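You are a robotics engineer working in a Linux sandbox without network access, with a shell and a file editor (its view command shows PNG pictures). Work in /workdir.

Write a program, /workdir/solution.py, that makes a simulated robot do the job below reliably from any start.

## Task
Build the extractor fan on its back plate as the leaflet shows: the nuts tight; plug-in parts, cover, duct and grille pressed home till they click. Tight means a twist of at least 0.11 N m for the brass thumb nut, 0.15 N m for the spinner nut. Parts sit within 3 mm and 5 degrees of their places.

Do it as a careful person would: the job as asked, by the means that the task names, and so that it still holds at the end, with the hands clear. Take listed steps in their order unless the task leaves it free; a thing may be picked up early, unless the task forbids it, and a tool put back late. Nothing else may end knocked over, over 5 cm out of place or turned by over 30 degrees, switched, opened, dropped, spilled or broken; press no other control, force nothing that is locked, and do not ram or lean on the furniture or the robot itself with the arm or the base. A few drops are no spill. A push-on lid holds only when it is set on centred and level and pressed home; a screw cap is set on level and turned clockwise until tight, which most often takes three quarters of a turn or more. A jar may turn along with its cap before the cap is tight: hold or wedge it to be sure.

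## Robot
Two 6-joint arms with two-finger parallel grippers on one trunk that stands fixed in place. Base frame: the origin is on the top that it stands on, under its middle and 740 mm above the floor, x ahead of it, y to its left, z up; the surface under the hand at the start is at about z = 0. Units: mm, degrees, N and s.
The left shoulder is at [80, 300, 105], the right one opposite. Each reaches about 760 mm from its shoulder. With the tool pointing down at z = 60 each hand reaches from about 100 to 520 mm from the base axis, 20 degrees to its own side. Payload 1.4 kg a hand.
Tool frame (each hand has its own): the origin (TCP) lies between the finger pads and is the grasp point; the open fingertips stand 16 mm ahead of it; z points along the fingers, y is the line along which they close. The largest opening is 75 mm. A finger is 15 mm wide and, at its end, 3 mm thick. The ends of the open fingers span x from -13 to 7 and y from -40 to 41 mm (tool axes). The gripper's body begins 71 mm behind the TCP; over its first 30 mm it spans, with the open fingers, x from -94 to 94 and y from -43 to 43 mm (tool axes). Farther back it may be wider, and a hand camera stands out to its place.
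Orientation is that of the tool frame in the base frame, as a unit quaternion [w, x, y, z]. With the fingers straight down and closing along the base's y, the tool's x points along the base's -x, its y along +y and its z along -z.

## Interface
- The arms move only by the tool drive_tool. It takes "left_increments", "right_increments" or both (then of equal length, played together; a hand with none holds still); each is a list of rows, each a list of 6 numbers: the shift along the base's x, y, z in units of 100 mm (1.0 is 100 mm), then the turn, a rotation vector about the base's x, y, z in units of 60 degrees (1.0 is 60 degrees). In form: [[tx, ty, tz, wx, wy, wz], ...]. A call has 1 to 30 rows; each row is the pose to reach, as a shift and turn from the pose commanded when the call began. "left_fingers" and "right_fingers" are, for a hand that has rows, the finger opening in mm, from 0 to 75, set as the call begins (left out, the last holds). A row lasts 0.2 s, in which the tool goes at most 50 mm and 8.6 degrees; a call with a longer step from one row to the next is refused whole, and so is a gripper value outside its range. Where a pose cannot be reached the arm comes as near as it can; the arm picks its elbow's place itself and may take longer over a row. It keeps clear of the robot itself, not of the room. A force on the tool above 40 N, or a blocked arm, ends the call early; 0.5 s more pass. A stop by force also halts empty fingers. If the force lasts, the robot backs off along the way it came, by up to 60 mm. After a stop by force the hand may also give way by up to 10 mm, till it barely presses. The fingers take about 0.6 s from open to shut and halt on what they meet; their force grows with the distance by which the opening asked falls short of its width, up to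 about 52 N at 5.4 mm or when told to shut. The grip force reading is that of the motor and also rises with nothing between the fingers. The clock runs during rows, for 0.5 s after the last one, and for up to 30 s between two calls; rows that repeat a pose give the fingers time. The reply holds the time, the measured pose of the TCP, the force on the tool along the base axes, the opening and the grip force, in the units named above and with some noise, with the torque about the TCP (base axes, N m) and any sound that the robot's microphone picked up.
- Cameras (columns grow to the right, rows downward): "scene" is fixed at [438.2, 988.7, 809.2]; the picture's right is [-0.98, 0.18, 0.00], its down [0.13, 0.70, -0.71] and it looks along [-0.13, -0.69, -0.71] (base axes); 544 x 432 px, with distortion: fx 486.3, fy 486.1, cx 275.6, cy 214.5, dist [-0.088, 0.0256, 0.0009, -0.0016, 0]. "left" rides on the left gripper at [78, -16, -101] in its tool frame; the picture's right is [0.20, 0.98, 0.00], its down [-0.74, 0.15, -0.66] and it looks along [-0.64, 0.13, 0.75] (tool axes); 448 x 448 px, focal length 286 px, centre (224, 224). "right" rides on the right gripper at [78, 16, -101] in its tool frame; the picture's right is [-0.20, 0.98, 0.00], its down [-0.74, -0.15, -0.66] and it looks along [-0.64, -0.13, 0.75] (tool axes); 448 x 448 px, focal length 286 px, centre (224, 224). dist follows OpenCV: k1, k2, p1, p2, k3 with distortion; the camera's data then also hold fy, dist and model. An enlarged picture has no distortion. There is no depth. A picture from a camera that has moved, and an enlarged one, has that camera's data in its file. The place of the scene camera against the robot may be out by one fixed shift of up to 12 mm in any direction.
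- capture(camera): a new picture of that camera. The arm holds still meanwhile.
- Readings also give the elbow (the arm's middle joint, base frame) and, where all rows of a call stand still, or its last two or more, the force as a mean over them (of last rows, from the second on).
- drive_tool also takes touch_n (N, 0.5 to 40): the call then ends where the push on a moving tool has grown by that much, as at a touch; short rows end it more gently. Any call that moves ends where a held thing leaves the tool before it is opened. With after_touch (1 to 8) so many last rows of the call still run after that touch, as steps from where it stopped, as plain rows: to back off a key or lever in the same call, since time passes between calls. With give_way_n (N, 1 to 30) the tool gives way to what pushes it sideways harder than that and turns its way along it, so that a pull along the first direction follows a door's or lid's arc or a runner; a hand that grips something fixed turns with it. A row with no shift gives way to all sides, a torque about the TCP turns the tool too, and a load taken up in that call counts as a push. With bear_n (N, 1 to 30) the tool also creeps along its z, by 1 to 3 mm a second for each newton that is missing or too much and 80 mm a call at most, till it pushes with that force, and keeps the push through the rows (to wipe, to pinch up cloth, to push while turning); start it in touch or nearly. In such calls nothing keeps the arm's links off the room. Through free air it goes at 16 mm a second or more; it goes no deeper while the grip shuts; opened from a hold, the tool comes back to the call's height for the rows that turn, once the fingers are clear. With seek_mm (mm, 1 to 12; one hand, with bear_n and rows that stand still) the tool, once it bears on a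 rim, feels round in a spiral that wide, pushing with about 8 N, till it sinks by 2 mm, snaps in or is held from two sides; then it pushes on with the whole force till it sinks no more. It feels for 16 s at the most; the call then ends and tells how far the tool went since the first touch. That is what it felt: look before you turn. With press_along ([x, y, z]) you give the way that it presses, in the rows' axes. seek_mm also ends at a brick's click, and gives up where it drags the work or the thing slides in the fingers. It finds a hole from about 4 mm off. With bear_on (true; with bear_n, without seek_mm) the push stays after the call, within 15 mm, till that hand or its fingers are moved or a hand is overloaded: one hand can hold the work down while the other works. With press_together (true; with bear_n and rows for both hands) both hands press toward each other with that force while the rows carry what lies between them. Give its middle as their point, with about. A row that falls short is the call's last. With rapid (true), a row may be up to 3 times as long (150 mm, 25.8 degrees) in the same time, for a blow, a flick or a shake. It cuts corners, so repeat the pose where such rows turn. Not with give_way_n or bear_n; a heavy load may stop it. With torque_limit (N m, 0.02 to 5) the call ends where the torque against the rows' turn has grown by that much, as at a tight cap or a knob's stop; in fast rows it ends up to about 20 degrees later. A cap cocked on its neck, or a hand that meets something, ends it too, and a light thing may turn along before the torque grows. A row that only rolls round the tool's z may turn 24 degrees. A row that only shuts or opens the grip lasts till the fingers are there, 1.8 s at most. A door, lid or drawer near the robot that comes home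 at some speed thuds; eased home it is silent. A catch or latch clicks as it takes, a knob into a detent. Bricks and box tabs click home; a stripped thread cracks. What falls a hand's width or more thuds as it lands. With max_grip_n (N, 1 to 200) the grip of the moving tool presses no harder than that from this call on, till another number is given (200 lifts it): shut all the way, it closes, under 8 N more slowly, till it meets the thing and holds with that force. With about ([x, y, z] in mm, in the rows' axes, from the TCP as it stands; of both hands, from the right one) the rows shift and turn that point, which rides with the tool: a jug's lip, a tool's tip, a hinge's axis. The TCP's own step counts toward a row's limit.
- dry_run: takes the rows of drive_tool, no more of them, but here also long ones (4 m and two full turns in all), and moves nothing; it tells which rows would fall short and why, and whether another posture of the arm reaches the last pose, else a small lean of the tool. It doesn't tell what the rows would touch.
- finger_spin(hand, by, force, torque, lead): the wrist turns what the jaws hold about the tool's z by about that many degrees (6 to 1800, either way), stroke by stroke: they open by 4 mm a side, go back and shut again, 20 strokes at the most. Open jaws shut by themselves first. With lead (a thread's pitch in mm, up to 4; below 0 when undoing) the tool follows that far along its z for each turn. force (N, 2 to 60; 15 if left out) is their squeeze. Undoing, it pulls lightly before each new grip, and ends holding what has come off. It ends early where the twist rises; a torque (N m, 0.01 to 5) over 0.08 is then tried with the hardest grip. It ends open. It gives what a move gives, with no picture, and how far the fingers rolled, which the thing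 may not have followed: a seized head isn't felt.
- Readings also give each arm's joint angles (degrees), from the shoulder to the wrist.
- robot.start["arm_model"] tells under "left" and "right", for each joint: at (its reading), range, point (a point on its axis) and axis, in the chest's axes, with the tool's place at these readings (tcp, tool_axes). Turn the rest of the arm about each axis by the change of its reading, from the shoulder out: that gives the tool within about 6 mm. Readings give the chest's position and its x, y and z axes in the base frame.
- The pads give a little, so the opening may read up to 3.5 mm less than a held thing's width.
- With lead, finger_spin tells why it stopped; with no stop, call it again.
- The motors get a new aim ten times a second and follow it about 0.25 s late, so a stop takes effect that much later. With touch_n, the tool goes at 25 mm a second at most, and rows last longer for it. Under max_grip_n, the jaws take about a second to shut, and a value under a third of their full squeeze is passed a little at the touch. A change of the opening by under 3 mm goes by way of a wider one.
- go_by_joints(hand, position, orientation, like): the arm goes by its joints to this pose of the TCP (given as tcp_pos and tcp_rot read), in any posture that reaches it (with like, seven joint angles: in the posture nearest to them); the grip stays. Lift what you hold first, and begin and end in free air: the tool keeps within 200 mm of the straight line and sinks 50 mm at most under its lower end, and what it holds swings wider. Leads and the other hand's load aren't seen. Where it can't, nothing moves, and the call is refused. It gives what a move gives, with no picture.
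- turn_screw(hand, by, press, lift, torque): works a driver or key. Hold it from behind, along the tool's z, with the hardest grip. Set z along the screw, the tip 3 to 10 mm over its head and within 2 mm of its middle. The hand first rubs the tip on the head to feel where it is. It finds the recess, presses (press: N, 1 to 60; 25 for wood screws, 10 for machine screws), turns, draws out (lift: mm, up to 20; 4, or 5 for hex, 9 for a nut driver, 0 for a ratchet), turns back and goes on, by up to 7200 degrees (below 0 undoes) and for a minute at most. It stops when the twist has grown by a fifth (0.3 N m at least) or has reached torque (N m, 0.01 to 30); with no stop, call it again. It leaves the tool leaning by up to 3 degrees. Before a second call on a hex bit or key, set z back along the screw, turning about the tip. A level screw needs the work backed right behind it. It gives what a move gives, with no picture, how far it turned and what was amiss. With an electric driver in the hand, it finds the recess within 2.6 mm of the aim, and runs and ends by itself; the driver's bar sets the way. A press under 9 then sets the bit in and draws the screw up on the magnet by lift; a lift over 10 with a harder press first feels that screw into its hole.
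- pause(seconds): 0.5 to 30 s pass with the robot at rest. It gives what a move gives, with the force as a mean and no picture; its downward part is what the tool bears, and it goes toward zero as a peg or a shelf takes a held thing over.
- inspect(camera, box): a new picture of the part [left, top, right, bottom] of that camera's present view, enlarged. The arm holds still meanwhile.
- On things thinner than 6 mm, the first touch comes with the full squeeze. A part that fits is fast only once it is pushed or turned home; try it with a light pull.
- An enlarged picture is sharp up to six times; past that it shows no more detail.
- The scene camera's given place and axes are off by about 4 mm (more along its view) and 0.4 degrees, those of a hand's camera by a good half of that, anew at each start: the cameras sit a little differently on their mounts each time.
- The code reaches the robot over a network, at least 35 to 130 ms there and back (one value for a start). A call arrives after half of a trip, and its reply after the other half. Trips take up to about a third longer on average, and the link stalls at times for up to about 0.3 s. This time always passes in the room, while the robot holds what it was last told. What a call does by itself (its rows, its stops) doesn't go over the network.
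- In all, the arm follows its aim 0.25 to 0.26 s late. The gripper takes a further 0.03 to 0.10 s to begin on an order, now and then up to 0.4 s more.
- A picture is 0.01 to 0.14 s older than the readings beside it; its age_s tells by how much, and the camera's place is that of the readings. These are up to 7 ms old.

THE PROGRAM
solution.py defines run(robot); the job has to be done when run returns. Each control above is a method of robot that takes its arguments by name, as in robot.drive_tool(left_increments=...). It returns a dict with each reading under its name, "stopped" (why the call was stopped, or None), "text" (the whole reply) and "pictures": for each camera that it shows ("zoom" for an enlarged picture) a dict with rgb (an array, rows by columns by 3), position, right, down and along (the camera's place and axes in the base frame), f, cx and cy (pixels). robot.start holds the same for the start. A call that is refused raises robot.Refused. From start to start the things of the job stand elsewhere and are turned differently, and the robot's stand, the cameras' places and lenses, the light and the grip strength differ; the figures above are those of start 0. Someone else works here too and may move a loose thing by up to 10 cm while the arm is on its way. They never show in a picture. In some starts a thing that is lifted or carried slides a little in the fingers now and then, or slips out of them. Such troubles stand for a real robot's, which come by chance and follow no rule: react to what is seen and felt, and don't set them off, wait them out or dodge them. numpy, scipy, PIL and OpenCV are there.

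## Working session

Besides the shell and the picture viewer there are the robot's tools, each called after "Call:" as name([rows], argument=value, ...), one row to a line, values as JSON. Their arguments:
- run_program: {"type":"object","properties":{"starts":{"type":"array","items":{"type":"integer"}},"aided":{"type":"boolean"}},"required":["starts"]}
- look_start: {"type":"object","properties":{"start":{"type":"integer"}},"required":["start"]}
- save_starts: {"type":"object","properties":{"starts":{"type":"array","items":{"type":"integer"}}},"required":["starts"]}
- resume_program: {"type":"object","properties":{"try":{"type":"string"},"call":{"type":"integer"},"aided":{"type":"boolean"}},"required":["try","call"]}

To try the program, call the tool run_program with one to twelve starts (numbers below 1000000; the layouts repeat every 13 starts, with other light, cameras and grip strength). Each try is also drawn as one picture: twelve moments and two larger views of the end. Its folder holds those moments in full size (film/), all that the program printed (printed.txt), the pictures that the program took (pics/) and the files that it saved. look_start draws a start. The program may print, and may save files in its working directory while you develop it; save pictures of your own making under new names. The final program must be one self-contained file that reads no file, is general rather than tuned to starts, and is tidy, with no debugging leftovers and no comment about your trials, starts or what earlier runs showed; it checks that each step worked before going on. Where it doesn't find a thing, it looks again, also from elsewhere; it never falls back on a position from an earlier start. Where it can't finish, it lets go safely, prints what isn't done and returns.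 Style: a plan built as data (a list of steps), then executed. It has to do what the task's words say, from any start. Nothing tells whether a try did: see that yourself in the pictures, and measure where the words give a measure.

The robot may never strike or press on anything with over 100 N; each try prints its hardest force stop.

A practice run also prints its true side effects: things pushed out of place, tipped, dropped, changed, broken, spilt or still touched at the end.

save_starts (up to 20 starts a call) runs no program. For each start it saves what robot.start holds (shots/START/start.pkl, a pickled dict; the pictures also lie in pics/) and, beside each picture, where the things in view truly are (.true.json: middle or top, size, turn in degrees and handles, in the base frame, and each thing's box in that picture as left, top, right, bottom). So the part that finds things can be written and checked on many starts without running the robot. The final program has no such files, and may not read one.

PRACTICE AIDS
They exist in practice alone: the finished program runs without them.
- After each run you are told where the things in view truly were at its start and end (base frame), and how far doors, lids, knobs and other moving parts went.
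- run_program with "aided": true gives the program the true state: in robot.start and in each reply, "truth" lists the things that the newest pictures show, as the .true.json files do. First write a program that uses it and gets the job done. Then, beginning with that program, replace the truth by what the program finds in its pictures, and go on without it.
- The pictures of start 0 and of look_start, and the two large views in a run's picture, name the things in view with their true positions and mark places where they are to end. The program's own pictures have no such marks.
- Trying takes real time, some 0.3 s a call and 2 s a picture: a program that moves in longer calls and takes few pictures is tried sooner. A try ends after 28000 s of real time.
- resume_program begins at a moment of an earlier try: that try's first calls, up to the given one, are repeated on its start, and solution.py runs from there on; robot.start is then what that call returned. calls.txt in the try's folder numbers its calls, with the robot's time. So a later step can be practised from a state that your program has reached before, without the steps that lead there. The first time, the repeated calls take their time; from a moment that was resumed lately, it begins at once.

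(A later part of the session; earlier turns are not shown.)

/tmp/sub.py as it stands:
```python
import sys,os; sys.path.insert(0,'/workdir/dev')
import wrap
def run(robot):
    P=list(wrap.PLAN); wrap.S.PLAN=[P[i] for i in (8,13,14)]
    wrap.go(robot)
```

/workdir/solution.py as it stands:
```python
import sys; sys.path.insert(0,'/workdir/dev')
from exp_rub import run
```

```bash
cd /workdir && cat src/g_room.py src/i_bench.py src/k_handling.py
```

```text
# ---------------------------------------------------------------------------------------------- free space

TRAVEL_HEIGHT, TRAVEL_MARGIN = 105.0, 25.0
ARM_GUARD = 45.0  # The robot will not bring its arms nearer to each other than this.


def arm_balls(chain, q):
    """Balls (x, y, z, radius) that cover the arm behind the hand: the camera and wrist first, the upper arm last."""
    (shoulder, elbow, joint, middle), T = chain.skeleton(q)
    aside = -16 * chain.side
    hand = carry(T, [(84, aside, -108), (50, aside, -118), (18, aside, -122), (-44, 0, -120)])
    wrist_motor = middle + 72 * unit(np.cross(middle - joint, np.cross(elbow - shoulder, joint - elbow)))
    links = [a + (b - a) * share for a, b in ((joint, elbow), (elbow, shoulder)) for share in (0, 0.2, 0.4, 0.6, 0.8)]
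    return np.c_[np.vstack([hand, wrist_motor, middle, links]), [22, 16, 16, 48, 42, 42, 42, 36, 36, 36, 42, 50, 42, 38, 38, 42]]


def distance_to(bodies, points, radii=0.0, limit=40.0):
    """The least distance, up to limit, between some balls and some bodies."""
    radii = np.broadcast_to(radii, len(points))
    low, high = points.min(0) - radii.max(), points.max(0) + radii.max()
    for body in bodies:
        model, middle = body.model, body.middle
        if norm(middle - np.clip(middle, low, high)) < model.reach + limit:
            own = (points - body.T[:3, 3]) @ body.T[:3, :3]
            to_box = norm(own - np.clip(own, model.low, model.high))
            near = to_box - radii < limit
            if near.any():
                apart = model.distance(own[near])
                limit = min(limit, (np.where(to_box[near] > 0, np.maximum(apart, to_box[near]), apart) - radii[near]).min())
    return limit


@dataclass
class Space:
    """What one arm must keep clear of, with its fingers at some opening and a load (a body in the tool's frame)."""
    arm: Arm
    bodies: list
    other_arm: np.ndarray
    opening: float
    load: Body = None
    floor: float = 4.0

    def points(self, T):
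        cloud = hand_model(round(self.opening)).cloud
        return carry(T, cloud if self.load is None else np.vstack([cloud, carry(self.load.T, self.load.model.cloud)]))

    def measure(self, q):
        """The clearance from all things, the height of the hand's or the load's lowest point, and the tool's place."""
        T, balls = self.arm.chain.tool(q), arm_balls(self.arm.chain, q)
        points = self.points(T)
        behind_fingers = np.flatnonzero(hand_model(round(self.opening)).cloud[:, 2] < -40)
        clear = min(distance_to(self.bodies, points), distance_to(self.bodies, balls[:11, :3], balls[:11, 3]),
                    min((balls[:11, 2] - balls[:11, 3]).min(), points[behind_fingers, 2].min()) - self.floor)
        coarse = np.c_[points[::12], np.full(len(points[::12]), 8.0)]
        for one, other in ((np.vstack([coarse, balls]), self.other_arm), (np.vstack([coarse, balls[:4]]), balls[12:])):
            clear = min(clear, (norm(one[:, None, :3] - other[:, :3]) - one[:, 3:] - other[:, 3]).min())
        return clear, points[:, 2].min(), T[:3, 3]

    def free(self, q, margin=TRAVEL_MARGIN, height=TRAVEL_MARGIN):
        if q is None:
            return False
        clear, low, _ = self.measure(q)
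        return clear >= margin and low >= height

    def raised(self, q, height, reach=np.inf):
        """Joint angles that lift everything held to the height, drawn in to reach, with as little tilt as will do."""
        T = self.arm.chain.tool(q)
        out = (T[:3, 3] - T[:3, :3] @ WRIST_TO_TCP - self.arm.chain.base) * (1, 1, 0)
        T = shifted(T, -unit(out) * max(0, norm(out) - reach))
        for tilt in range(0, 61, 6):
            tilted = pose(T[:3, 3], turn(np.cross(unit(out), Z) * tilt) @ T[:3, :3])
            lifted = self.arm.chain.solve(shifted(tilted, Z * max(0, height - self.points(tilted)[:, 2].min())))
            if lifted is not None:
                return lifted
        return q

    def detours(self, start, goal):
        """Corners through which a path may run, the plainest first."""
        def drawn_back(q):
            further = self.arm.chain.solve(self.arm.chain.tool(q) @ pose(-45 * Z))
            return [q] if further is None else [q, further]

        yield []
        for height, reach in ((120, np.inf), (160, np.inf), (130, 330), (220, np.inf), (190, 270), (300, 330)):
            for leave, come in product(drawn_back(start), drawn_back(goal)):
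                first, last = self.raised(leave, height, reach), self.raised(come, height, reach)
                for middle in ([], [np.r_[first[:4], last[4:]]], [np.r_[last[:4], first[4:]]]):
                    yield [leave, first, *middle, last, come]
                yield [leave, self.raised(leave, 120), first, last, self.raised(come, 120), come]

    def route(self, start, goal):
        """A path of joint angles that runs high and clear of everything, with less margin if need be; or None."""
        ends, known = [self.measure(q) for q in (start, goal)], {}

        def leeway(q):
            """The share of the wanted clearance that a posture has; less is wanted near the two ends."""
            key = q.round(2).tobytes()
            if key not in known:
                clear, low, at = self.measure(q)
                wanted = min(TRAVEL_MARGIN, *(c - 3 + 0.12 * norm(at - p) for c, _, p in ends))
                high = min(TRAVEL_HEIGHT, *(h - 12 + 0.6 * norm((at - p)[:2]) for _, h, p in ends))
                known[key] = (low >= high) * (1.0 if clear >= wanted else clear / max(wanted, 3))
            return known[key]

        for share in (1.0, 0.7, 0.45):
            for via in self.detours(start, goal):
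                corners = [start, *via, goal]
                path = [q for a, b in zip(corners, corners[1:]) if a is not b
                        for q in np.linspace(a, b, int(abs(b - a).max() / 3) + 2)[1:]]
                if all(leeway(q) >= share for q in path[::4] + path):
                    return path or [goal]
        return None


# ---------------------------------------------------------------------------------------------- bench

# Where the leaflet and the wall behind it, and where any part, may stand as long as they have not been found.
FAR_SIDE = [Body(Model([block((365, 1000), (-800, 800), (0, 300), GREY, step=99)]), np.eye(4)),
            *(Body(WALL, standing(0, 0, yaw) @ standing(0, 455)) for yaw in (-45, -135))]
LOW_AIR = Body(Model([block((-300, 1000), (-800, 800), (0, 95), GREY, step=99)]), np.eye(4))
CELLS = np.array([(x, y, 10.0) for x in range(-30, 781, 30) for y in range(-480, 721, 30)])


def around(point, spread):
    """A weight for each cell that falls off with the distance from a point."""
    return np.exp(-0.5 * (norm((CELLS - point)[:, :2]) / spread) ** 2)


class Trouble(Exception):
    """A step did not work out, and may be tried afresh."""


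class Stuck(Exception):
    """The job cannot go on."""


class Bench:
    """What is known of the table and the things on it, and the moves between them."""

    def __init__(self, robot):
        self.robot = robot
        self.arms = self.left, self.right = Arm(robot, "left"), Arm(robot, "right")
        self.gauge = Gauge(self.arms)
        self.plate = self.work = self.leaflet = self.table = None
        self.loose, self.fitted = [], []
        self.fallen = {}  # For each kind of part that may have fallen over: where its top is thought to point.
        self.unknown, self.unseen = FAR_SIDE + [LOW_AIR], np.ones(len(CELLS))

    def fixtures(self):
        bodies = [Body(MAST, np.eye(4), True)] + [Body(ARM_FOOT, pose(arm.ideal.base), True) for arm in self.arms]
        return bodies + ([] if self.leaflet is None else [Body(LEAFLET, self.leaflet, True)])

    def walls(self):
        return [] if self.leaflet is None else [Body(WALL, self.leaflet)]

    def assembly(self, unsure=False):
        if self.plate is None:
            return []
        return [Body(PLATE, self.plate, unsure)] + [part.body(self.plate, unsure) for part in self.fitted]

    def scenery(self, but=(), unsure=False):
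        return self.fixtures() + self.assembly(unsure) + [part.body(unsure=unsure) for part in self.loose if part not in but]

    def other(self, arm):
        return self.right if arm is self.left else self.left

    def space(self, arm, opening=None, but=(), loaded=True):
        other = self.other(arm)
        return Space(arm, self.scenery(but) + self.walls() + self.unknown,
                     arm_balls(other.chain, other.q) + (0, 0, 0, ARM_GUARD),
                     arm.opening if opening is None else opening, arm.held.body() if loaded and arm.held else None)

    def ways(self, arm, goal, fingers):
        """Clear paths to some joint angles: straight there, and by way of the parked posture."""
        space = self.space(arm, max(arm.opening, fingers))
        for stops in ([goal], [PARKED, goal]) if goal is not None else ():
            legs = [space.route(start, end) for start, end in zip([arm.q] + stops, stops)]
            if None not in legs:
                yield sum(legs, [])

    def way(self, arm, goal, fingers=0, beyond=()):
        """A clear path that the robot allows, as it does the postures beyond its end; or None."""
        return next((path for path in self.ways(arm, goal, fingers) if arm.allows([*path, *beyond])), None)

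    def check_hold(self, arm):
        """Makes sure that the held part is still between the fingers; one that hangs by its end is taken to hang low."""
        held = arm.held
        if held and arm.opening < max(1.2, arm.hold.width - 8):
            self.fallen[held.kind], self.unseen = Z, np.maximum(self.unseen, 3 * around(arm.tool[:3, 3], 120))
            held.T = shifted(held.T, Z * (TIP - 8 - carry(held.T, held.kind.model.corners)[:, 2].min()))
            arm.held, arm.hold = held if arm.opening > 1.2 else None, replace(arm.hold, width=arm.opening)
            raise Trouble(f"the {held.kind.name} has slipped in the fingers, or out of them")

    def check_move(self, arm, stopped):
        if stopped:
            arm.rest(1.0)
        self.check_hold(arm)
        if stopped:
            raise Trouble(f"the {arm.name} arm was stopped: {stopped}")

    def travel(self, arm, goal, fingers=None):
        """Moves an arm through free air to some joint angles."""
        arm.anchor()
        path = self.way(arm, goal, fingers or 0) or next(self.ways(arm, goal, fingers or 0), None)
        if path is None:
            raise Trouble(f"the {arm.name} arm has no clear way")
        arm.droop = np.zeros(6)
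        self.check_move(arm, arm.follow(path, fingers=fingers))

    def slide(self, arm, goal, speed=12.0):
        """Moves the tool straight to a pose."""
        path = arm.line(goal)
        if path is None:
            raise Trouble(f"the {arm.name} arm cannot reach")
        self.check_move(arm, arm.follow(path, speed))

    def back_off(self, arm):
        """Lifts a hand till it is clear of everything."""
        arm.anchor()
        for _ in range(3):
            path = arm.line(shifted(arm.tool, 25 * Z)) or arm.line(backed(arm.tool, 25))
            if path and not self.space(arm).free(arm.q, 8, 10):
                self.check_move(arm, arm.follow(path, 8.0))

    def close_view(self, arm, points, least=75):
        """An enlarged picture of some points."""
        pixels = WIDE_F * (lambda p: p[:, :2] / np.maximum(p[:, 2:], 1))(carry(inverse(arm.camera), points)) + WIDE_SIZE / 2
        side = np.clip(np.ptp(pixels, axis=0).max() + 24, least, WIDE_SIZE)
        corner = np.clip((pixels.min(0) + pixels.max(0) - side) / 2, 0, WIDE_SIZE - side)
        return arm.picture([int(v) for v in (*corner, *(corner.astype(int) + int(side)))])

    def hand(self, arm):
        return Body(hand_model(round(arm.opening)), arm.tool, unsure=True)

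    def park(self, arm):
        if abs(PARKED - arm.q).max() > 5:
            self.travel(arm, PARKED)


# ---------------------------------------------------------------------------------------------- handling

# Ways in which a part may have slid or swung between the fingers.
SLIPS = np.array([[x, 0, z, 0, 0, 0] for x, z in ((0, 0), (0, 5), (0, -4), (5, 0), (-5, 0), (0, 10), (0, 15))]
                 + [[swing / 15, 0, 0, 0, swing, 0] for swing in (7, -7, 14, -14, 21, -21)])
PINCH = np.array([0, 0, TIP - 4])


def by_cost(options, *costs):
    """Yields options of finite cost, the cheapest first. Their costs add up, and are reckoned only as they are needed."""
    queue = [(0.0, k, 0) for k in range(len(options))]
    while queue:
        total, k, stage = heappop(queue)
        if stage == len(costs):
            yield options[k]
        elif (total := total + costs[stage](options[k])) < np.inf:
            heappush(queue, (total, k, stage + 1))


def posture_cost(chain, q):
    """Grows as joints come near their limits, and as the hand comes near the foot of an arm."""
    hand = carry(chain.tool(q), [(-22, 0, -76), (-66, 0, -95)])
    feet = np.c_[np.full(2, 60), 300 * np.sign(hand[:, 1]), np.minimum(hand[:, 2], 92)]
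    return np.maximum(0, 10 - room_of(q)).sum() + abs(q[5]) / 25 + 2 * max(0, 145 - norm(hand - feet).min())


def way_cost(space, poses, least):
    """The cost of passing through some poses of the tool; infinite if one is out of reach or has too little room."""
    joints = [space.arm.chain.solve(T, 3.0) for T in poses]
    if any(q is None for q in joints):
        return np.inf
    clear = np.inf
    for q in joints:
        clear = min(clear, space.measure(q)[0])
        if clear < least:
            return np.inf
    return max(posture_cost(space.arm.chain, q) for q in joints) + 40 / (clear + 1)


class Handler(Surveyor):
    """Picks parts up and puts them down."""

    def __init__(self, robot):
        super().__init__(robot)
        self.failed_grips = []

    def grip_cost(self, arm, part, grip, but=(), least=3.0):
        """The cost of a grip where the part stands: room, the camera's sight of the part, and failures with its like."""
        poses = [grip.on(part.T, grip.back * share) for share in (0, 0.5, 1)]
        space = self.space(arm, grip.opening, [part, *but], False)
        cost = way_cost(space, poses, least)
        if cost == np.inf:
            return cost
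        eye = carry(poses[-1], arm.chain.mount[:3, 3])
        sights = carry(part.T, part.kind.model.cloud[::5]) - eye
        hidden = (cast(space.bodies, eye, unit(sights))[0] < norm(sights) - 2).mean()
        alike = sum(hand is arm and norm(gap(T, poses[0])) < 25 for hand, T in self.failed_grips)
        return cost + 120 * hidden ** 2 + 20 * alike

    def choose_grip(self, arm, part, onward=lambda grip: 0.0, but=()):
        """The best grip on a loose part, or None; onward tells the cost of what is to follow with a grip."""
        def own_cost(grip):
            return grip.cost if arm.chain.solve(grip.on(part.T), 3.0) is not None and grip.fits else np.inf

        grips = by_cost(grips_of(part.kind, tuple(part.up.round(4) + 0.0)), own_cost, onward,
                        lambda grip: self.grip_cost(arm, part, grip, but))
        refusals = 0
        for grip in grips:
            before, at = (arm.chain.solve(grip.on(part.T, back)) for back in (grip.back, 0))
            space = replace(self.space(arm, grip.opening, [part, *but]), load=Body(part.kind.model, inverse(grip.T)))
            away = space.route(before, PARKED)
            if away and arm.allows([*np.linspace(arm.q, PARKED, 12), *away[::-1], before, at]):
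                return grip
            refusals += 1 if away else 8
            if refusals > 30:
                break
        return None

    def choose_hand(self, part, but=()):
        """The arm that grips a part best, and its grip."""
        options = [(arm, self.choose_grip(arm, part, but=but)) for arm in self.arms]
        return min((option for option in options if option[1]), key=lambda option: option[1].cost, default=(None, None))

    def fit_held(self, arm, view, others, prior, spans, slip=SLIPS[0]):
        """Fits the held part to a picture, as if it had slipped so. Gives its pose in the tool's frame, and the match."""
        tool = arm.tool
        result = fit([view], arm.camera, [arm.held.body(tool)], [self.hand(arm)] + others, tool @ pose(PINCH), prior, spans, slip)
        return inverse(tool) @ result.move @ tool @ arm.held.T, result.match

    def watch_held(self, arm, view, others):
        """Follows the held part if it has crept, slid or swung between the fingers. Gives how well it matches the picture."""
        self.check_hold(arm)
        held = arm.held
        match = self.fit_held(arm, view, others, [0.01] * 6, [0.8])[1]
        for share, gain, prior, spans, slips in ((0.7, 0.1, [0.2, 0.2, 0.2, 0.2, 0.5, 0.2], [1.5, 1, 0.6], SLIPS[:1]),
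                                                 (0.6, 0.25, [1, 0.5, 3, 0.5, 5, 0.5], [4, 2.5, 1.5, 1, 0.6], SLIPS)):
            if match < share * held.merit:
                T, better = max((self.fit_held(arm, view, others, prior, spans, slip) for slip in slips), key=lambda fit: fit[1])
                if better > match + gain:
                    held.T, match = T, better
        return match

    def held_view(self, arm):
        corners = arm.held.kind.model.corners
        return self.close_view(arm, carry(arm.tool @ arm.held.T, np.vstack([corners - 5, corners + 5])))

    def doubt(self, part, spread):
        """Takes note that a loose part may be anywhere within about so many mm."""
        part.merit, self.unseen = LIKELY, np.maximum(self.unseen, 3 * around(part.T[:3, 3], spread))

    def reach_for(self, arm, part, grip):
        """Brings the open hand before a loose part and measures it from there. Gives its pose."""
        name, planned = part.kind.name, grip.on(part.T)
        self.travel(arm, arm.chain.solve(grip.on(part.T, grip.back), 1.0), grip.opening)
        T, rise, result = self.measure_loose(arm, part, 14)
        there = result.merit(1.3) > POOR
        if there:
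            part.T, part.merit = T, 1.0
        elif result.count > 20:
            self.doubt(part, 70)
        self.notice(self.look(arm))
        if not there or part not in self.loose:
            self.failed_grips.append((arm, planned))
            raise Trouble(f"the {name} is not where it was")
        part.merit = 0.7
        if norm(gap(planned, grip.on(part.T))) > 20 or self.grip_cost(arm, part, grip, least=0.5) == np.inf:
            raise Trouble(f"the {name} needs another grip")
        return shifted(T, Z * rise)

    def pick(self, arm, part, grip):
        """Grips a loose part and lifts it clear; one that cannot be made out in the fingers is set back."""
        T = self.reach_for(arm, part, grip)
        self.slide(arm, shifted(grip.on(T), Z * 3))
        shoulder = arm.trim(grip.on(T), PINCH, 0.6, lean=0.7, turn_within=1.0, above=2.0)
        if norm((carry(arm.tool, PINCH) - carry(grip.on(T), PINCH))[:2]) > 4:
            self.failed_grips.append((arm, grip.on(part.T)))
            raise Trouble(f"the fingers do not get to the {part.kind.name}")
        arm.lower(shoulder)
        arm.grip(grip.width + 3, 2)
        arm.grip(0, 4, max_grip_n=200)
        arm.hold, arm.taken_from, taken_at = grip, part, arm.tool
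        if max(1.2, grip.width - 5) < arm.opening < grip.width + 3:
            arm.held = Part(part.kind, inverse(taken_at) @ T @ grip.askew, 0.8)
            arm.held.T[1, 3] = inverse(grip.T)[1, 3]
            self.loose.remove(part)
            self.slide(arm, backed(taken_at, grip.back))
            view, others = self.held_view(arm), self.scenery(unsure=True)
            arm.held.T = self.fit_held(arm, view, others, [3, 1.5, 2, 0.7, 1.5, 1.5], [4, 2.5, 2, 1.5, 1, 1, 0.6, 0.6])[0]
            arm.held.merit = self.watch_held(arm, view, others)
            if arm.held.merit > POOR:
                return
            self.slide(arm, taken_at, 6.0)
            self.loose.append(part)
        self.failed_grips.append((arm, grip.on(part.T)))
        self.doubt(part, 50)
        self.let_go(arm, grip.opening)
        raise Trouble(f"the fingers have no good hold on the {part.kind.name}")

    def let_go(self, arm, opening):
        """Opens the fingers and draws them back."""
        arm.relax()
        arm.held = None
        arm.grip(max(arm.opening, arm.hold.width) + 1, 3)
        arm.grip(opening, 2)
        self.slide(arm, backed(arm.tool, arm.hold.back))

    def free_spots(self, arm, kind):
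        """Places for a part on the table, those first that are roomy and handy for this arm and the left one."""
        radius, height = kind.model.high[1:]
        things, merits, spots = self.scenery(), {}, []
        for x, y in product(range(100, 601, 20), range(-300, 561, 20)):
            points = np.array([[x, y, 4.0], [x, y, 20.0]])
            awkward = sum(weight * max(0, abs(norm(points[0] - hand.chain.base) - 320) - 70)
                          for hand, weight in ((self.left, 0.4), (arm, 0.2)))
            if awkward < 100 and self.table.distance(points[0] - 50 * Z) < -20:
                room = distance_to(things, points, radius, 70 + height / 3)
                if room > 15 + height / 4:
                    merits[x, y] = room - awkward - abs(y - 100) / 30
        for x, y in sorted(merits, key=merits.get, reverse=True):
            if all(norm(spot - (x, y)) > 35 for spot in spots):
                spots.append(np.array([x, y]))
        return spots

    def landing(self, arm, T):
        """The tool's poses before and as it stands the held part at T."""
        return [backed(T @ inverse(arm.held.T), back) for back in (arm.hold.back, 0)]

    def choose_spot(self, arm, suits):
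        """The pose in which to let the held part go: on the best free spot where it then suits, or else on any."""
        kind, grip, before = arm.held.kind, arm.hold, arm.taken_from
        space = replace(self.space(arm, grip.opening, loaded=False), floor=-np.inf)
        spots, R = self.free_spots(arm, kind)[:60] + [before.centre], levelled(before.T[:3, :3], grip.lands)
        for R, test, least in ((R, suits, 8.0), (R, bool, 3.0), (before.T[:3, :3], bool, 3.0)):
            for spot in spots:
                places = [kind.resting(turn(Z * yaw) @ R, spot) for yaw in range(0, 360, 15)]
                places = by_cost(places, lambda T: way_cost(space, self.landing(arm, T), least))
                for T in islice(places, 4 if R[2, 2] > 0.5 else None):
                    above, at = map(arm.chain.solve, self.landing(arm, T))
                    if test(self.released(arm, T)) and self.way(arm, above, beyond=[at]):
                        return T
        raise Trouble(f"there is no free spot for the {kind.name}")

    def released(self, arm, T):
        """The held part as it comes to rest when it is let go at a pose."""
        up = max(arm.hold.ends, arm.taken_from.up, key=lambda up: up @ T[2, :3])
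        return Part(arm.held.kind, arm.held.kind.settled(T, up), 0.7)

    def put_down(self, arm, suits=bool):
        """Sets the held part down on a free spot where it suits. Gives the part as it rests there."""
        held, grip = arm.held, arm.hold
        T = self.choose_spot(arm, suits)
        self.travel(arm, arm.chain.solve(self.landing(arm, T)[0]))
        self.watch_held(arm, self.held_view(arm), self.scenery(unsure=True))
        self.notice(self.look(arm))
        goal = self.landing(arm, T)[1]
        if way_cost(replace(self.space(arm, grip.opening), floor=-np.inf), [goal], 1.0) == np.inf:
            raise Trouble(f"the spot for the {held.kind.name} will not do")
        self.slide(arm, shifted(goal, Z * 3))
        arm.lower(arm.trim(shifted(goal, -2 * Z), held.T[:3, 3], 3.0, lean=1.0, turn_within=3.0, above=5.0))
        self.check_hold(arm)
        part = self.released(arm, arm.tool @ held.T)
        self.loose.append(part)
        self.let_go(arm, grip.opening)
        return part

    def bring_near(self, part, suits, patience=2):
        """Moves a loose part to a free spot where it suits; parts that are in the way of the hand go first."""
        self.park(self.left)
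        arm, grip = self.choose_hand(part)
        if grip is None and patience:
            arm, grip = self.choose_hand(part, but=self.loose)
            for other in [other for other in self.loose if grip and other is not part]:
                if self.grip_cost(arm, part, grip, [rest for rest in self.loose if rest is not other]) == np.inf:
                    self.bring_near(other, lambda moved: norm(moved.T[:2, 3] - part.T[:2, 3]) > 150, patience - 1)
            arm, grip = self.choose_hand(part)
        if grip is None:
            self.doubt(part, 70)
            raise Trouble(f"no hand can grip the {part.kind.name}")
        self.park(self.other(arm))
        self.pick(arm, part, grip)
        self.park(arm)
        top = self.put_down(arm, suits).T[:3, 2]
        if part.kind in self.fallen:
            self.fallen[part.kind] = top
        self.park(self.right)

    def uncover(self, kind):
        """Finds the loose parts of a kind after the largest part, which may hide one, has been moved."""
        for large in sorted(self.loose, key=lambda part: -part.kind.bulk)[:1]:
            self.unseen = np.maximum(self.unseen, 3 * around(large.centre, 100))
            self.bring_near(large, lambda moved: norm(moved.centre - large.centre) > 150)
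        parts = self.find(kind)
        if not parts:
            raise Stuck(f"no {kind.name} is to be seen")
        return parts
```

```bash
cd /workdir && cat src/e_arm.py; grep -n "ARM_FOOT" -A4 src/c_models.py
```

```text
# ---------------------------------------------------------------------------------------------- arms

LIMITS = np.array([[-148, 173], [-88, 118], [20, 175], [-88, 88], [2, 178], [-118, 118]], float)
UPPER_ARM, FOREARM, FOREARM_ANGLE, WRIST_DROP = 264.0, np.hypot(245, 60), np.degrees(np.arctan2(245, 60)), 74.0
WRIST_TO_TCP = np.array([44.0, 0.0, 166.26])
PARKED = np.array([-10.0, -12, 105, 80, 90, 0])
WIDE_F, WIDE_SIZE = 286.0, 448
MOUNTS = {"left": twist([78.18, -16.14, -99.42, -34.37, -27.98, 74.69]),
          "right": twist([78.18, 16.12, -99.92, -29.53, -36.18, 96.82])}

# Friction leaves each joint this far short of its aim. A pulse, a one-row jerk of the aim, moves it by
# PULSE_GAIN times what the pulse has beyond PULSE_START (backward, forward).
FRICTION = np.array([0.45, 1.1, 0.75, 0.7, 0.65, 0.5])
STIFFNESS = np.array([80, 80, 80, 10, 10, 10]) * 1000 * np.radians(1)  # N mm for a degree of lag
PULSE_START = np.array([[0.65, 0.65], [2.2, 2.0], [1.55, 1.07], [1.1, 1.1], [1.0, 1.0], [0.9, 0.9]])
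PULSE_GAIN = np.array([0.3, 0.55, 0.55, 0.36, 0.38, 0.38])

# What readings leave out: the joints' offsets, the sag of joints 2 to 5 under weight, the shift and lean of the
# arm's foot, and a twist of the camera's mount.
FLAW_MEAN = np.r_[0, 0, 0, 0, 0, 0, 0.45, 1.0, 2.4, 4.5, 0, 0, 0, 0, -0.7, 0, 0, 0, 0, 0, 0]
FLAW_SPREAD = np.r_[0.4, 0.5, 0.7, 3, 1, 2, 0.15, 0.4, 1.2, 2, 15, 5, 3, 0.8, 0.8, 2, 2, 2, 0.15, 0.15, 0.15]


def upright(degrees):
    """The direction in the arm's plane, as (outward, upward), that leans by so much from the vertical."""
    a = np.radians(degrees)
    return np.array([np.sin(a), np.cos(a)])


def room_of(q):
    """How far each joint is from its limits; a nearly straight elbow has little reach to give."""
    return np.minimum((q - LIMITS[:, 0]) / (1, 1, 5, 1, 1, 1), LIMITS[:, 1] - q)


def legal(q):
    return np.clip(q, LIMITS[:, 0] + 0.3, LIMITS[:, 1] - 0.3)


class Chain:
    """The geometry of one arm with its flaws: where the hand truly is at given readings of the joints."""

    def __init__(self, name, flaws=0 * FLAW_MEAN):
        self.name, self.flaws = name, flaws
        self.side = 1 if name == "left" else -1
        self.foot = twist(np.r_[flaws[10:15], 0] + (60, 300 * self.side, 0, 0, 0, 0))
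        self.base = self.foot[:3, 3]
        self.mount = MOUNTS[name] @ twist(flaws[15:])

    def bones(self, q):
        """Shoulder, elbow, wrist joint and wrist middle in the arm's plane, and the hand's turn against that plane."""
        pitch = q[1] + q[2] + q[3] - 180
        points = np.cumsum([(20, 105), UPPER_ARM * upright(q[1]), FOREARM * upright(q[1] + q[2] - 90 + FOREARM_ANGLE),
                            -WRIST_DROP * upright(pitch)], 0)
        return points, turn(Y * pitch) @ turn(X * self.side * (q[4] - 90)) @ turn(Z * self.side * q[5]) @ DOWN

    def slack(self, q):
        """By how much the joints truly stand beyond their readings."""
        points, R = self.bones(q)
        shoulder, elbow, joint, middle = points[:, 0]
        hand = middle + 60 * R[0, 2]
        loads = [0, elbow + 1.3 * joint + 0.9 * hand - 3.2 * shoulder, 1.3 * joint + 0.9 * hand - 2.2 * elbow,
                 0.9 * hand + 0.4 * middle - 1.3 * joint, -54 * self.side * R[1, 2], 0]
        return self.flaws[:6] + np.r_[0, self.flaws[6:10], 0] * loads / 1000

    def skeleton(self, q):
        """The true points of the joints, and the true pose of the tool."""
        q = q + self.slack(q)
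        points, R = self.bones(q)
        swing = self.foot[:3, :3] @ turn(-Z * self.side * q[0])
        points = self.base + points @ swing[:, ::2].T
        return points, pose(points[-1] + swing @ R @ WRIST_TO_TCP, swing @ R)

    def tool(self, q):
        return self.skeleton(q)[1]

    def camera(self, q):
        return self.tool(q) @ self.mount

    def jacobian(self, q, point=np.zeros(3)):
        """The shift and turn of a point of the tool for one degree of each joint."""
        here = self.tool(q) @ pose(point)
        return np.stack([gap(here, self.tool(q + 0.01 * d) @ pose(point)) * 100 for d in np.eye(6)], 1)

    def solve(self, T, margin=2.0):
        """The joint readings that bring the tool to T, or None if they would come within margin of a limit."""
        T = inverse(self.foot) @ T
        middle = T[:3, 3] - T[:3, :3] @ WRIST_TO_TCP
        azimuth = np.degrees(np.arctan2(middle[1], middle[0]))
        M = turn(-Z * azimuth) @ T[:3, :3] @ DOWN
        pitch, lean, roll = np.degrees([np.arctan2(M[0, 2], M[2, 2]), -np.arcsin(np.clip(M[1, 2], -1, 1)),
                                        np.arctan2(M[1, 0], M[1, 1])])
        span = np.array([norm(middle[:2]) - 20, middle[2] - 105]) + WRIST_DROP * upright(pitch)
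        length = norm(span)
        if not 40 < length < UPPER_ARM + FOREARM:
            return None
        direction = np.degrees(np.arctan2(*span))
        upper, fore = (np.degrees(np.arccos((length ** 2 + a * a - b * b) / (2 * a * length)))
                       for a, b in ((UPPER_ARM, FOREARM), (FOREARM, UPPER_ARM)))
        q2, q3 = direction - upper, upper + fore + 90 - FOREARM_ANGLE
        true = np.array([-self.side * azimuth, q2, q3, pitch + 180 - q2 - q3, 90 + self.side * lean, self.side * roll])
        q = true - self.slack(true - self.slack(true - self.flaws[:6]))
        return q if room_of(q).min() > margin else None


class Arm:
    """Moves one arm by joint angles, and makes up for the friction in its joints."""

    def __init__(self, robot, name):
        self.robot, self.name = robot, name
        self.ideal, self.chain = Chain(name), Chain(name, FLAW_MEAN)
        self.pulse_start = PULSE_START.copy()
        self.droop = np.zeros(6)
        self.held = self.hold = self.taken_from = None
        self.catches = 0
        self.note(robot.start)
        self.home = self.aim = self.sent = self.q
        self.aim_known = False

    def listen(self, reply):
        """Counts the catches that are heard to take, less those that let go."""
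        for line in reply["text"].splitlines():
            if line.startswith("heard"):
                self.catches += line.count("snap") + line.count("click") - line.count("pop")
        return reply

    def note(self, reply):
        """Takes in the readings; the finer reading of the tool's place sharpens those of the joints."""
        self.reply = reply
        q = np.delete(reply[f"{self.name}_joint angles"], 2)
        J = self.ideal.jacobian(q)[:3]
        miss = np.array(reply[f"{self.name}_tcp_pos"]) - self.ideal.tool(q)[:3, 3]
        self.q = q + J.T @ np.linalg.solve(J @ J.T + 4 * np.eye(3), miss)
        self.opening = reply[f"{self.name}_grip_width"]
        return self.listen(reply)

    @property
    def tool(self):
        return self.chain.tool(self.q)

    @property
    def camera(self):
        return self.chain.camera(self.q)

    def picture(self, box=None):
        if box is None:
            return View(self.listen(self.robot.capture(camera=self.name))["pictures"][self.name])
        return View(self.listen(self.robot.inspect(camera=self.name, box=box))["pictures"]["zoom"])

    def sag(self, q):
        """How far the arm's own weight and that of the held part bend the joints."""
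        return self.droop + (self.strain(self.held.kind.weight * Z, self.held.body().middle, q) if self.held else 0)

    def increments(self, path):
        """The argument that gives a path of joint angles as rows; their turn runs on past a half circle."""
        origin, rows = self.ideal.tool(self.sent), [np.zeros(6)]
        for q in path:
            row = gap(origin, self.ideal.tool(q))
            if row[3:] @ rows[-1][3:] < -90 ** 2:
                row[3:] -= 360 * unit(row[3:])
            rows.append(row)
        return {f"{self.name}_increments": np.round(rows[1:] / np.repeat([100, 60], 3), 6).tolist()}

    def allows(self, path):
        """Whether the robot, which keeps clear of itself, would follow a path of joint angles."""
        with suppress(self.robot.Refused):
            rows = self.increments(path[::-1][::len(path) // 30 + 1][::-1])
            return "fall short" not in self.listen(self.robot.dry_run(**rows))["text"]
        return True

    def drive(self, aims, fingers=None, **options):
        """Plays joint aims as rows, with more rows where a step is too long. Gives the reason of an early stop, or None."""
        corners, orders = [self.sent] + [legal(q + self.sag(q)) for q in aims], []
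        for a, b in zip(corners, corners[1:]):
            step = gap(self.ideal.tool(a), self.ideal.tool(b)) / (3 if options.get("rapid") else 1)
            orders += list(np.linspace(a, b, int(max(norm(step[:3]) / 48, norm(step[3:]) / 8.3)) + 2)[1:])
        if fingers is not None:
            options[f"{self.name}_fingers"] = float(np.clip(fingers, 0, 75))
        for chunk in (orders[first:first + 30] for first in range(0, len(orders), 30)):
            reply = self.note(self.robot.drive_tool(**self.increments(chunk), **options))
            if reply["stopped"]:
                self.lose_aim()
                return reply["stopped"]
            self.sent, self.aim = chunk[-1], chunk[-1] - self.sag(chunk[-1])
            if "out of reach" in reply["text"]:
                self.lose_aim()
                self.anchor()
                if abs(self.q - chunk[-1]).max() > 10:
                    return "it fell short"
        return None

    def lose_aim(self):
        self.aim, self.sent, self.aim_known = self.q, self.q, False

    def anchor(self):
        """Makes the aim known again after a call that changed it by itself."""
        if not self.aim_known:
            q = legal(self.q)
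            T = self.ideal.tool(q)
            with suppress(self.robot.Refused):
                self.note(self.robot.go_by_joints(
                    hand=self.name, position=T[:3, 3].tolist(), like=np.insert(q, 2, 0).tolist(),
                    orientation=np.roll(Rotation.from_matrix(T[:3, :3]).as_quat(), 1).tolist()))
                self.aim, self.sent, self.aim_known = q, q, True

    def rows_along(self, path, speed, spin=5.0):
        """Aims that follow a path of joint angles, easing in and out, by at most speed mm and spin degrees a row."""
        path = np.array(path)
        poses = [self.ideal.tool(q) for q in path]
        steps = np.array([gap(A, B) for A, B in zip(poses, poses[1:])])
        effort = np.maximum(norm(steps[:, :3]) / speed, norm(steps[:, 3:]) / min(spin, speed / 3))
        effort = np.r_[0, np.cumsum(np.maximum(effort, abs(np.diff(path, axis=0)).max(1) / (spin + 2)) + 1e-9)]
        count = int(effort[-1] + 3.2)
        ramp = np.minimum(np.arange(count) + 0.7, count - np.arange(count) - 0.5).clip(0, 2.5)
        times = np.r_[0, np.cumsum(ramp)] / ramp.sum() * effort[-1]
        aims = np.stack([np.interp(times, effort, joint) for joint in path.T], 1)
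        lead = FRICTION * np.clip(np.diff(aims, axis=0) / 0.02, -1, 1)
        return list(aims[1:] + lead)

    def follow(self, path, speed=36.0, **options):
        rows = self.rows_along([self.q, *path], speed)
        return self.drive(rows + [rows[-1]] * 2 + [path[-1]], **options)

    def pulse(self, step):
        """Moves the joints by a small step. Learns how hard a pulse each one needs, and how much it droops."""
        before, joints, way = self.q, np.arange(6), (step > 0).astype(int)
        size = self.pulse_start[joints, way] + np.minimum(abs(step) / PULSE_GAIN, 2.2)
        self.drive([before + np.sign(step) * size, before + np.clip(step, -0.8, 0.8)])
        short = (np.minimum(abs(step), 2.2 * PULSE_GAIN) - np.sign(step) * (self.q - before)) * (step != 0)
        self.pulse_start[joints, way] += 0.4 * np.clip(short / PULSE_GAIN, -0.6, 0.6)
        self.pulse_start = np.clip(self.pulse_start, 0.5 * PULSE_START, 1.5 * PULSE_START)
        crept = (self.q - before) * (step == 0)
        self.droop = np.clip(self.droop - (crept + 0.15 * np.sign(crept)) * (abs(crept) > 0.15), -2, 2)

    def line(self, goal):
        """Joint angles along the straight way of the tool to a goal, or None if a part of it is out of reach."""
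        start = self.tool
        step = gap(start, goal)
        shares = np.linspace(0, 1, int(max(norm(step[:3]) / 6, norm(step[3:]) / 4)) + 2)[1:]
        path = [self.chain.solve(between(start, goal, share), -1.0) for share in shares]
        return None if any(q is None for q in path) else path

    def trim(self, goal, point, within, lean=0.6, turn_within=0.3, above=0.0):
        """Brings a point of the tool to where it is at the goal pose, by pulses.

        The shoulder joint, which moves the tool up and down, is left short so that the point stays about `above`
        mm higher. The wrist does the fine work. Gives the angle of the shoulder at which the goal is reached.
        """
        J = self.chain.jacobian(self.q, point)
        weights = np.array([20, 20, 20, 1, 1, 0.5 / turn_within])
        errors = []
        for _ in range(14):
            error = gap(self.tool @ pose(point), goal @ pose(point))
            errors.append(norm(error[:3] + above * Z))
            for joints in ([1, 3, 4, 5], [0, 1, 3, 4, 5], [1, 2, 3, 4, 5], [0, 1, 2, 3, 4, 5]):
                step = np.zeros(6)
                step[joints] = np.linalg.lstsq(J[:, joints] * weights[:, None], error * weights, rcond=None)[0]
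                if norm((error - J @ step)[3:5]) < lean and room_of(self.q + step).min() > 0.8:
                    break
            shoulder = self.q[1] + step[1]
            step[1] += above / J[2, 1]
            sideways = norm(J[:2].T) * abs(step)
            needed = (sideways > 0.6 * within) | (abs(step) > [9, 9, 9, 9, 9, turn_within])
            needed[1] = abs(step[1] * J[2, 1]) > max(1.0, 0.45 * above)
            if not needed[[1, 5]].any() and norm(J[:2] @ (step * (np.arange(6) != 1))) < within or not needed.any():
                break
            if len(errors) > 4 and min(errors[-4:]) > max(2.5, 0.8 * errors[-5]):
                break
            self.pulse(step * needed)
        return shoulder

    def lower(self, shoulder):
        """Goes the last few mm by the shoulder joint alone, while friction holds the others where they are."""
        only = np.eye(6)[1]
        step = shoulder - self.q[1]
        if abs(step) > 1.0:
            lead = 0.55 * np.sign(step) * FRICTION[1]
            self.drive([self.q + only * (share * step + lead) for share in (0.4, 0.7, 0.9, 1, 1)] + [self.q + only * step])
        else:
            self.pulse(only * step)

    def strain(self, force, point, q=None):
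        """How far beyond the joints their aims must lie for a point of the tool to push with a force."""
        return np.degrees(self.chain.jacobian(self.q if q is None else q, point)[:3].T @ force) / STIFFNESS

    def push(self, goal, force, point, rows=8):
        """Goes for some joint angles while the push of a point of the tool grows to a force."""
        strain = self.strain(force, point)
        step = goal - self.q + strain + FRICTION * np.clip((goal - self.q + strain) / 0.3, -1, 1)
        shares = np.r_[np.linspace(0, 1, rows + 1)[1:], 1, 1]
        return self.drive([self.aim + share * (self.q + step - self.aim) for share in shares])

    def relax(self):
        """Takes the strain out of the joints."""
        self.drive([self.aim + share * (self.q - self.aim) for share in (0.3, 0.6, 0.85, 1)])

    def rest(self, seconds):
        self.note(self.robot.pause(seconds=seconds))

    def grip(self, opening, rows=3, **options):
        return self.drive([self.aim] * rows, fingers=opening, **options)
81:ARM_FOOT = Model([block((-40, 40), (-102, 102), (0, 6), BLACK), Round(44, 6, 70, BLACK), Round(55, 70, 140, BLACK)])
82-
83-# Sections through a finger, in the tool's frame: z, the x of its back, and its thickness.
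84-FINGER = ((16, -5.5, 2.0), (0, -19.5, 4.8), (-12, -28, 7), (-48, -54, 22))
85-TIP = FINGER[0][0]
```

```bash
cd /workdir && for d in runs/051_start*; do awk '/STEP.*cover/{f=1} /STEP.*impeller/{f=0} f && /push/' $d/log.txt | tail -3 | cut -c1-170; echo; done | head -60; cat dev/sub.py; cat dev/full_runner.py; cat dev/build.py
```

```text
 1357    push to 0 4 N -> rel [ 0.4 -0.6  3. ] F [6.7, -4.7, 12.1] catches 0 w 43.4
 1359    push to 0 8 N -> rel [-1.1 -1.3 -1.3] F [-1.0, -1.2, 10.7] catches 1 w 43.4

 2731    push to 0 4 N -> rel [-0.5 -0.8  1.8] F [3.2, -0.4, 10.7] catches 0 w 43.0
 2733    push to 0 8 N -> rel [ 0.2 -1.1  0.8] F [3.3, -0.2, 13.0] catches 0 w 43.0
 2734    push to 0 12 N -> rel [-0.2 -1.3 -0.6] F [3.3, 0.4, 17.0] catches 0 w 43.0

 1503    push to 0 4 N -> rel [ 0.   0.6 -1.5] F [-0.3, 0.6, 7.3] catches 1 w 43.0

 1547    push to 0 4 N -> rel [ 0.  -0.4 -1.2] F [1.7, -2.5, 5.6] catches 1 w 43.0

 1456    push to 0 4 N -> rel [-0.3  0.8 -0.9] F [1.8, -0.7, 10.1] catches 1 w 43.1

 1498    push to 0 4 N -> rel [ 0.3 -0.4 -1.3] F [3.0, -1.9, 6.6] catches 1 w 43.2

 1407    push to 0 4 N -> rel [ 0.3 -0.7 -1.7] F [2.1, -0.3, 7.0] catches 1 w 43.3

 1471    push to 0 4 N -> rel [-0.2  0.1  0.3] F [2.0, -1.4, 3.9] catches 0 w 43.3
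 1473    push to 0 8 N -> rel [ 0.2 -0.3 -1.3] F [4.5, -3.7, 12.9] catches 1 w 43.3

 1617    push to 0 4 N -> rel [ 0.8 -1.5 -0.7] F [4.4, -1.6, 7.0] catches 1 w 43.1

 1230    push to 0 4 N -> rel [ 0.2 -0.6 -0.3] F [-0.7, 1.6, 6.6] catches 1 w 43.5

 1319    push to 0 4 N -> rel [-0.4  1.1  1.4] F [4.2, -0.8, 10.4] catches 0 w 43.3
 1321    push to 0 8 N -> rel [-0.3  1.   1. ] F [6.6, -1.6, 13.9] catches 0 w 43.3
 1322    push to 0 12 N -> rel [-0.1 -0.3  0. ] F [2.7, -2.1, 15.9] catches 1 w 43.3

 1341    push to 0 4 N -> rel [-0.4 -1.1 -1.1] F [2.3, -2.5, 7.1] catches 1 w 43.3

def sub(f,a,b,cnt=1):
    f='/workdir/src/'+[x for x in __import__('os').listdir('/workdir/src') if x.startswith(f)][0]
    s=open(f).read(); assert a in s,(f,a); open(f,'w').write(s.replace(a,b) if cnt==0 else s.replace(a,b,cnt))
def cut(f,a,b,new=''):
    """Replaces from the start of a up to (not including) b; b=None: to the end."""
    f='/workdir/src/'+[x for x in __import__('os').listdir('/workdir/src') if x.startswith(f)][0]
    s=open(f).read(); i=s.index(a); j=len(s) if b is None else s.index(b,i+1); open(f,'w').write(s[:i]+new+s[j:]); return s[i:j]
import sys; sys.path.insert(0,'/workdir/dev')
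import wrap
def run(robot):
    wrap.go(robot)
import sys; sys.path.insert(0,'/workdir/dev'); import lib
open('/workdir/solution.py','w').write(lib.source())
```

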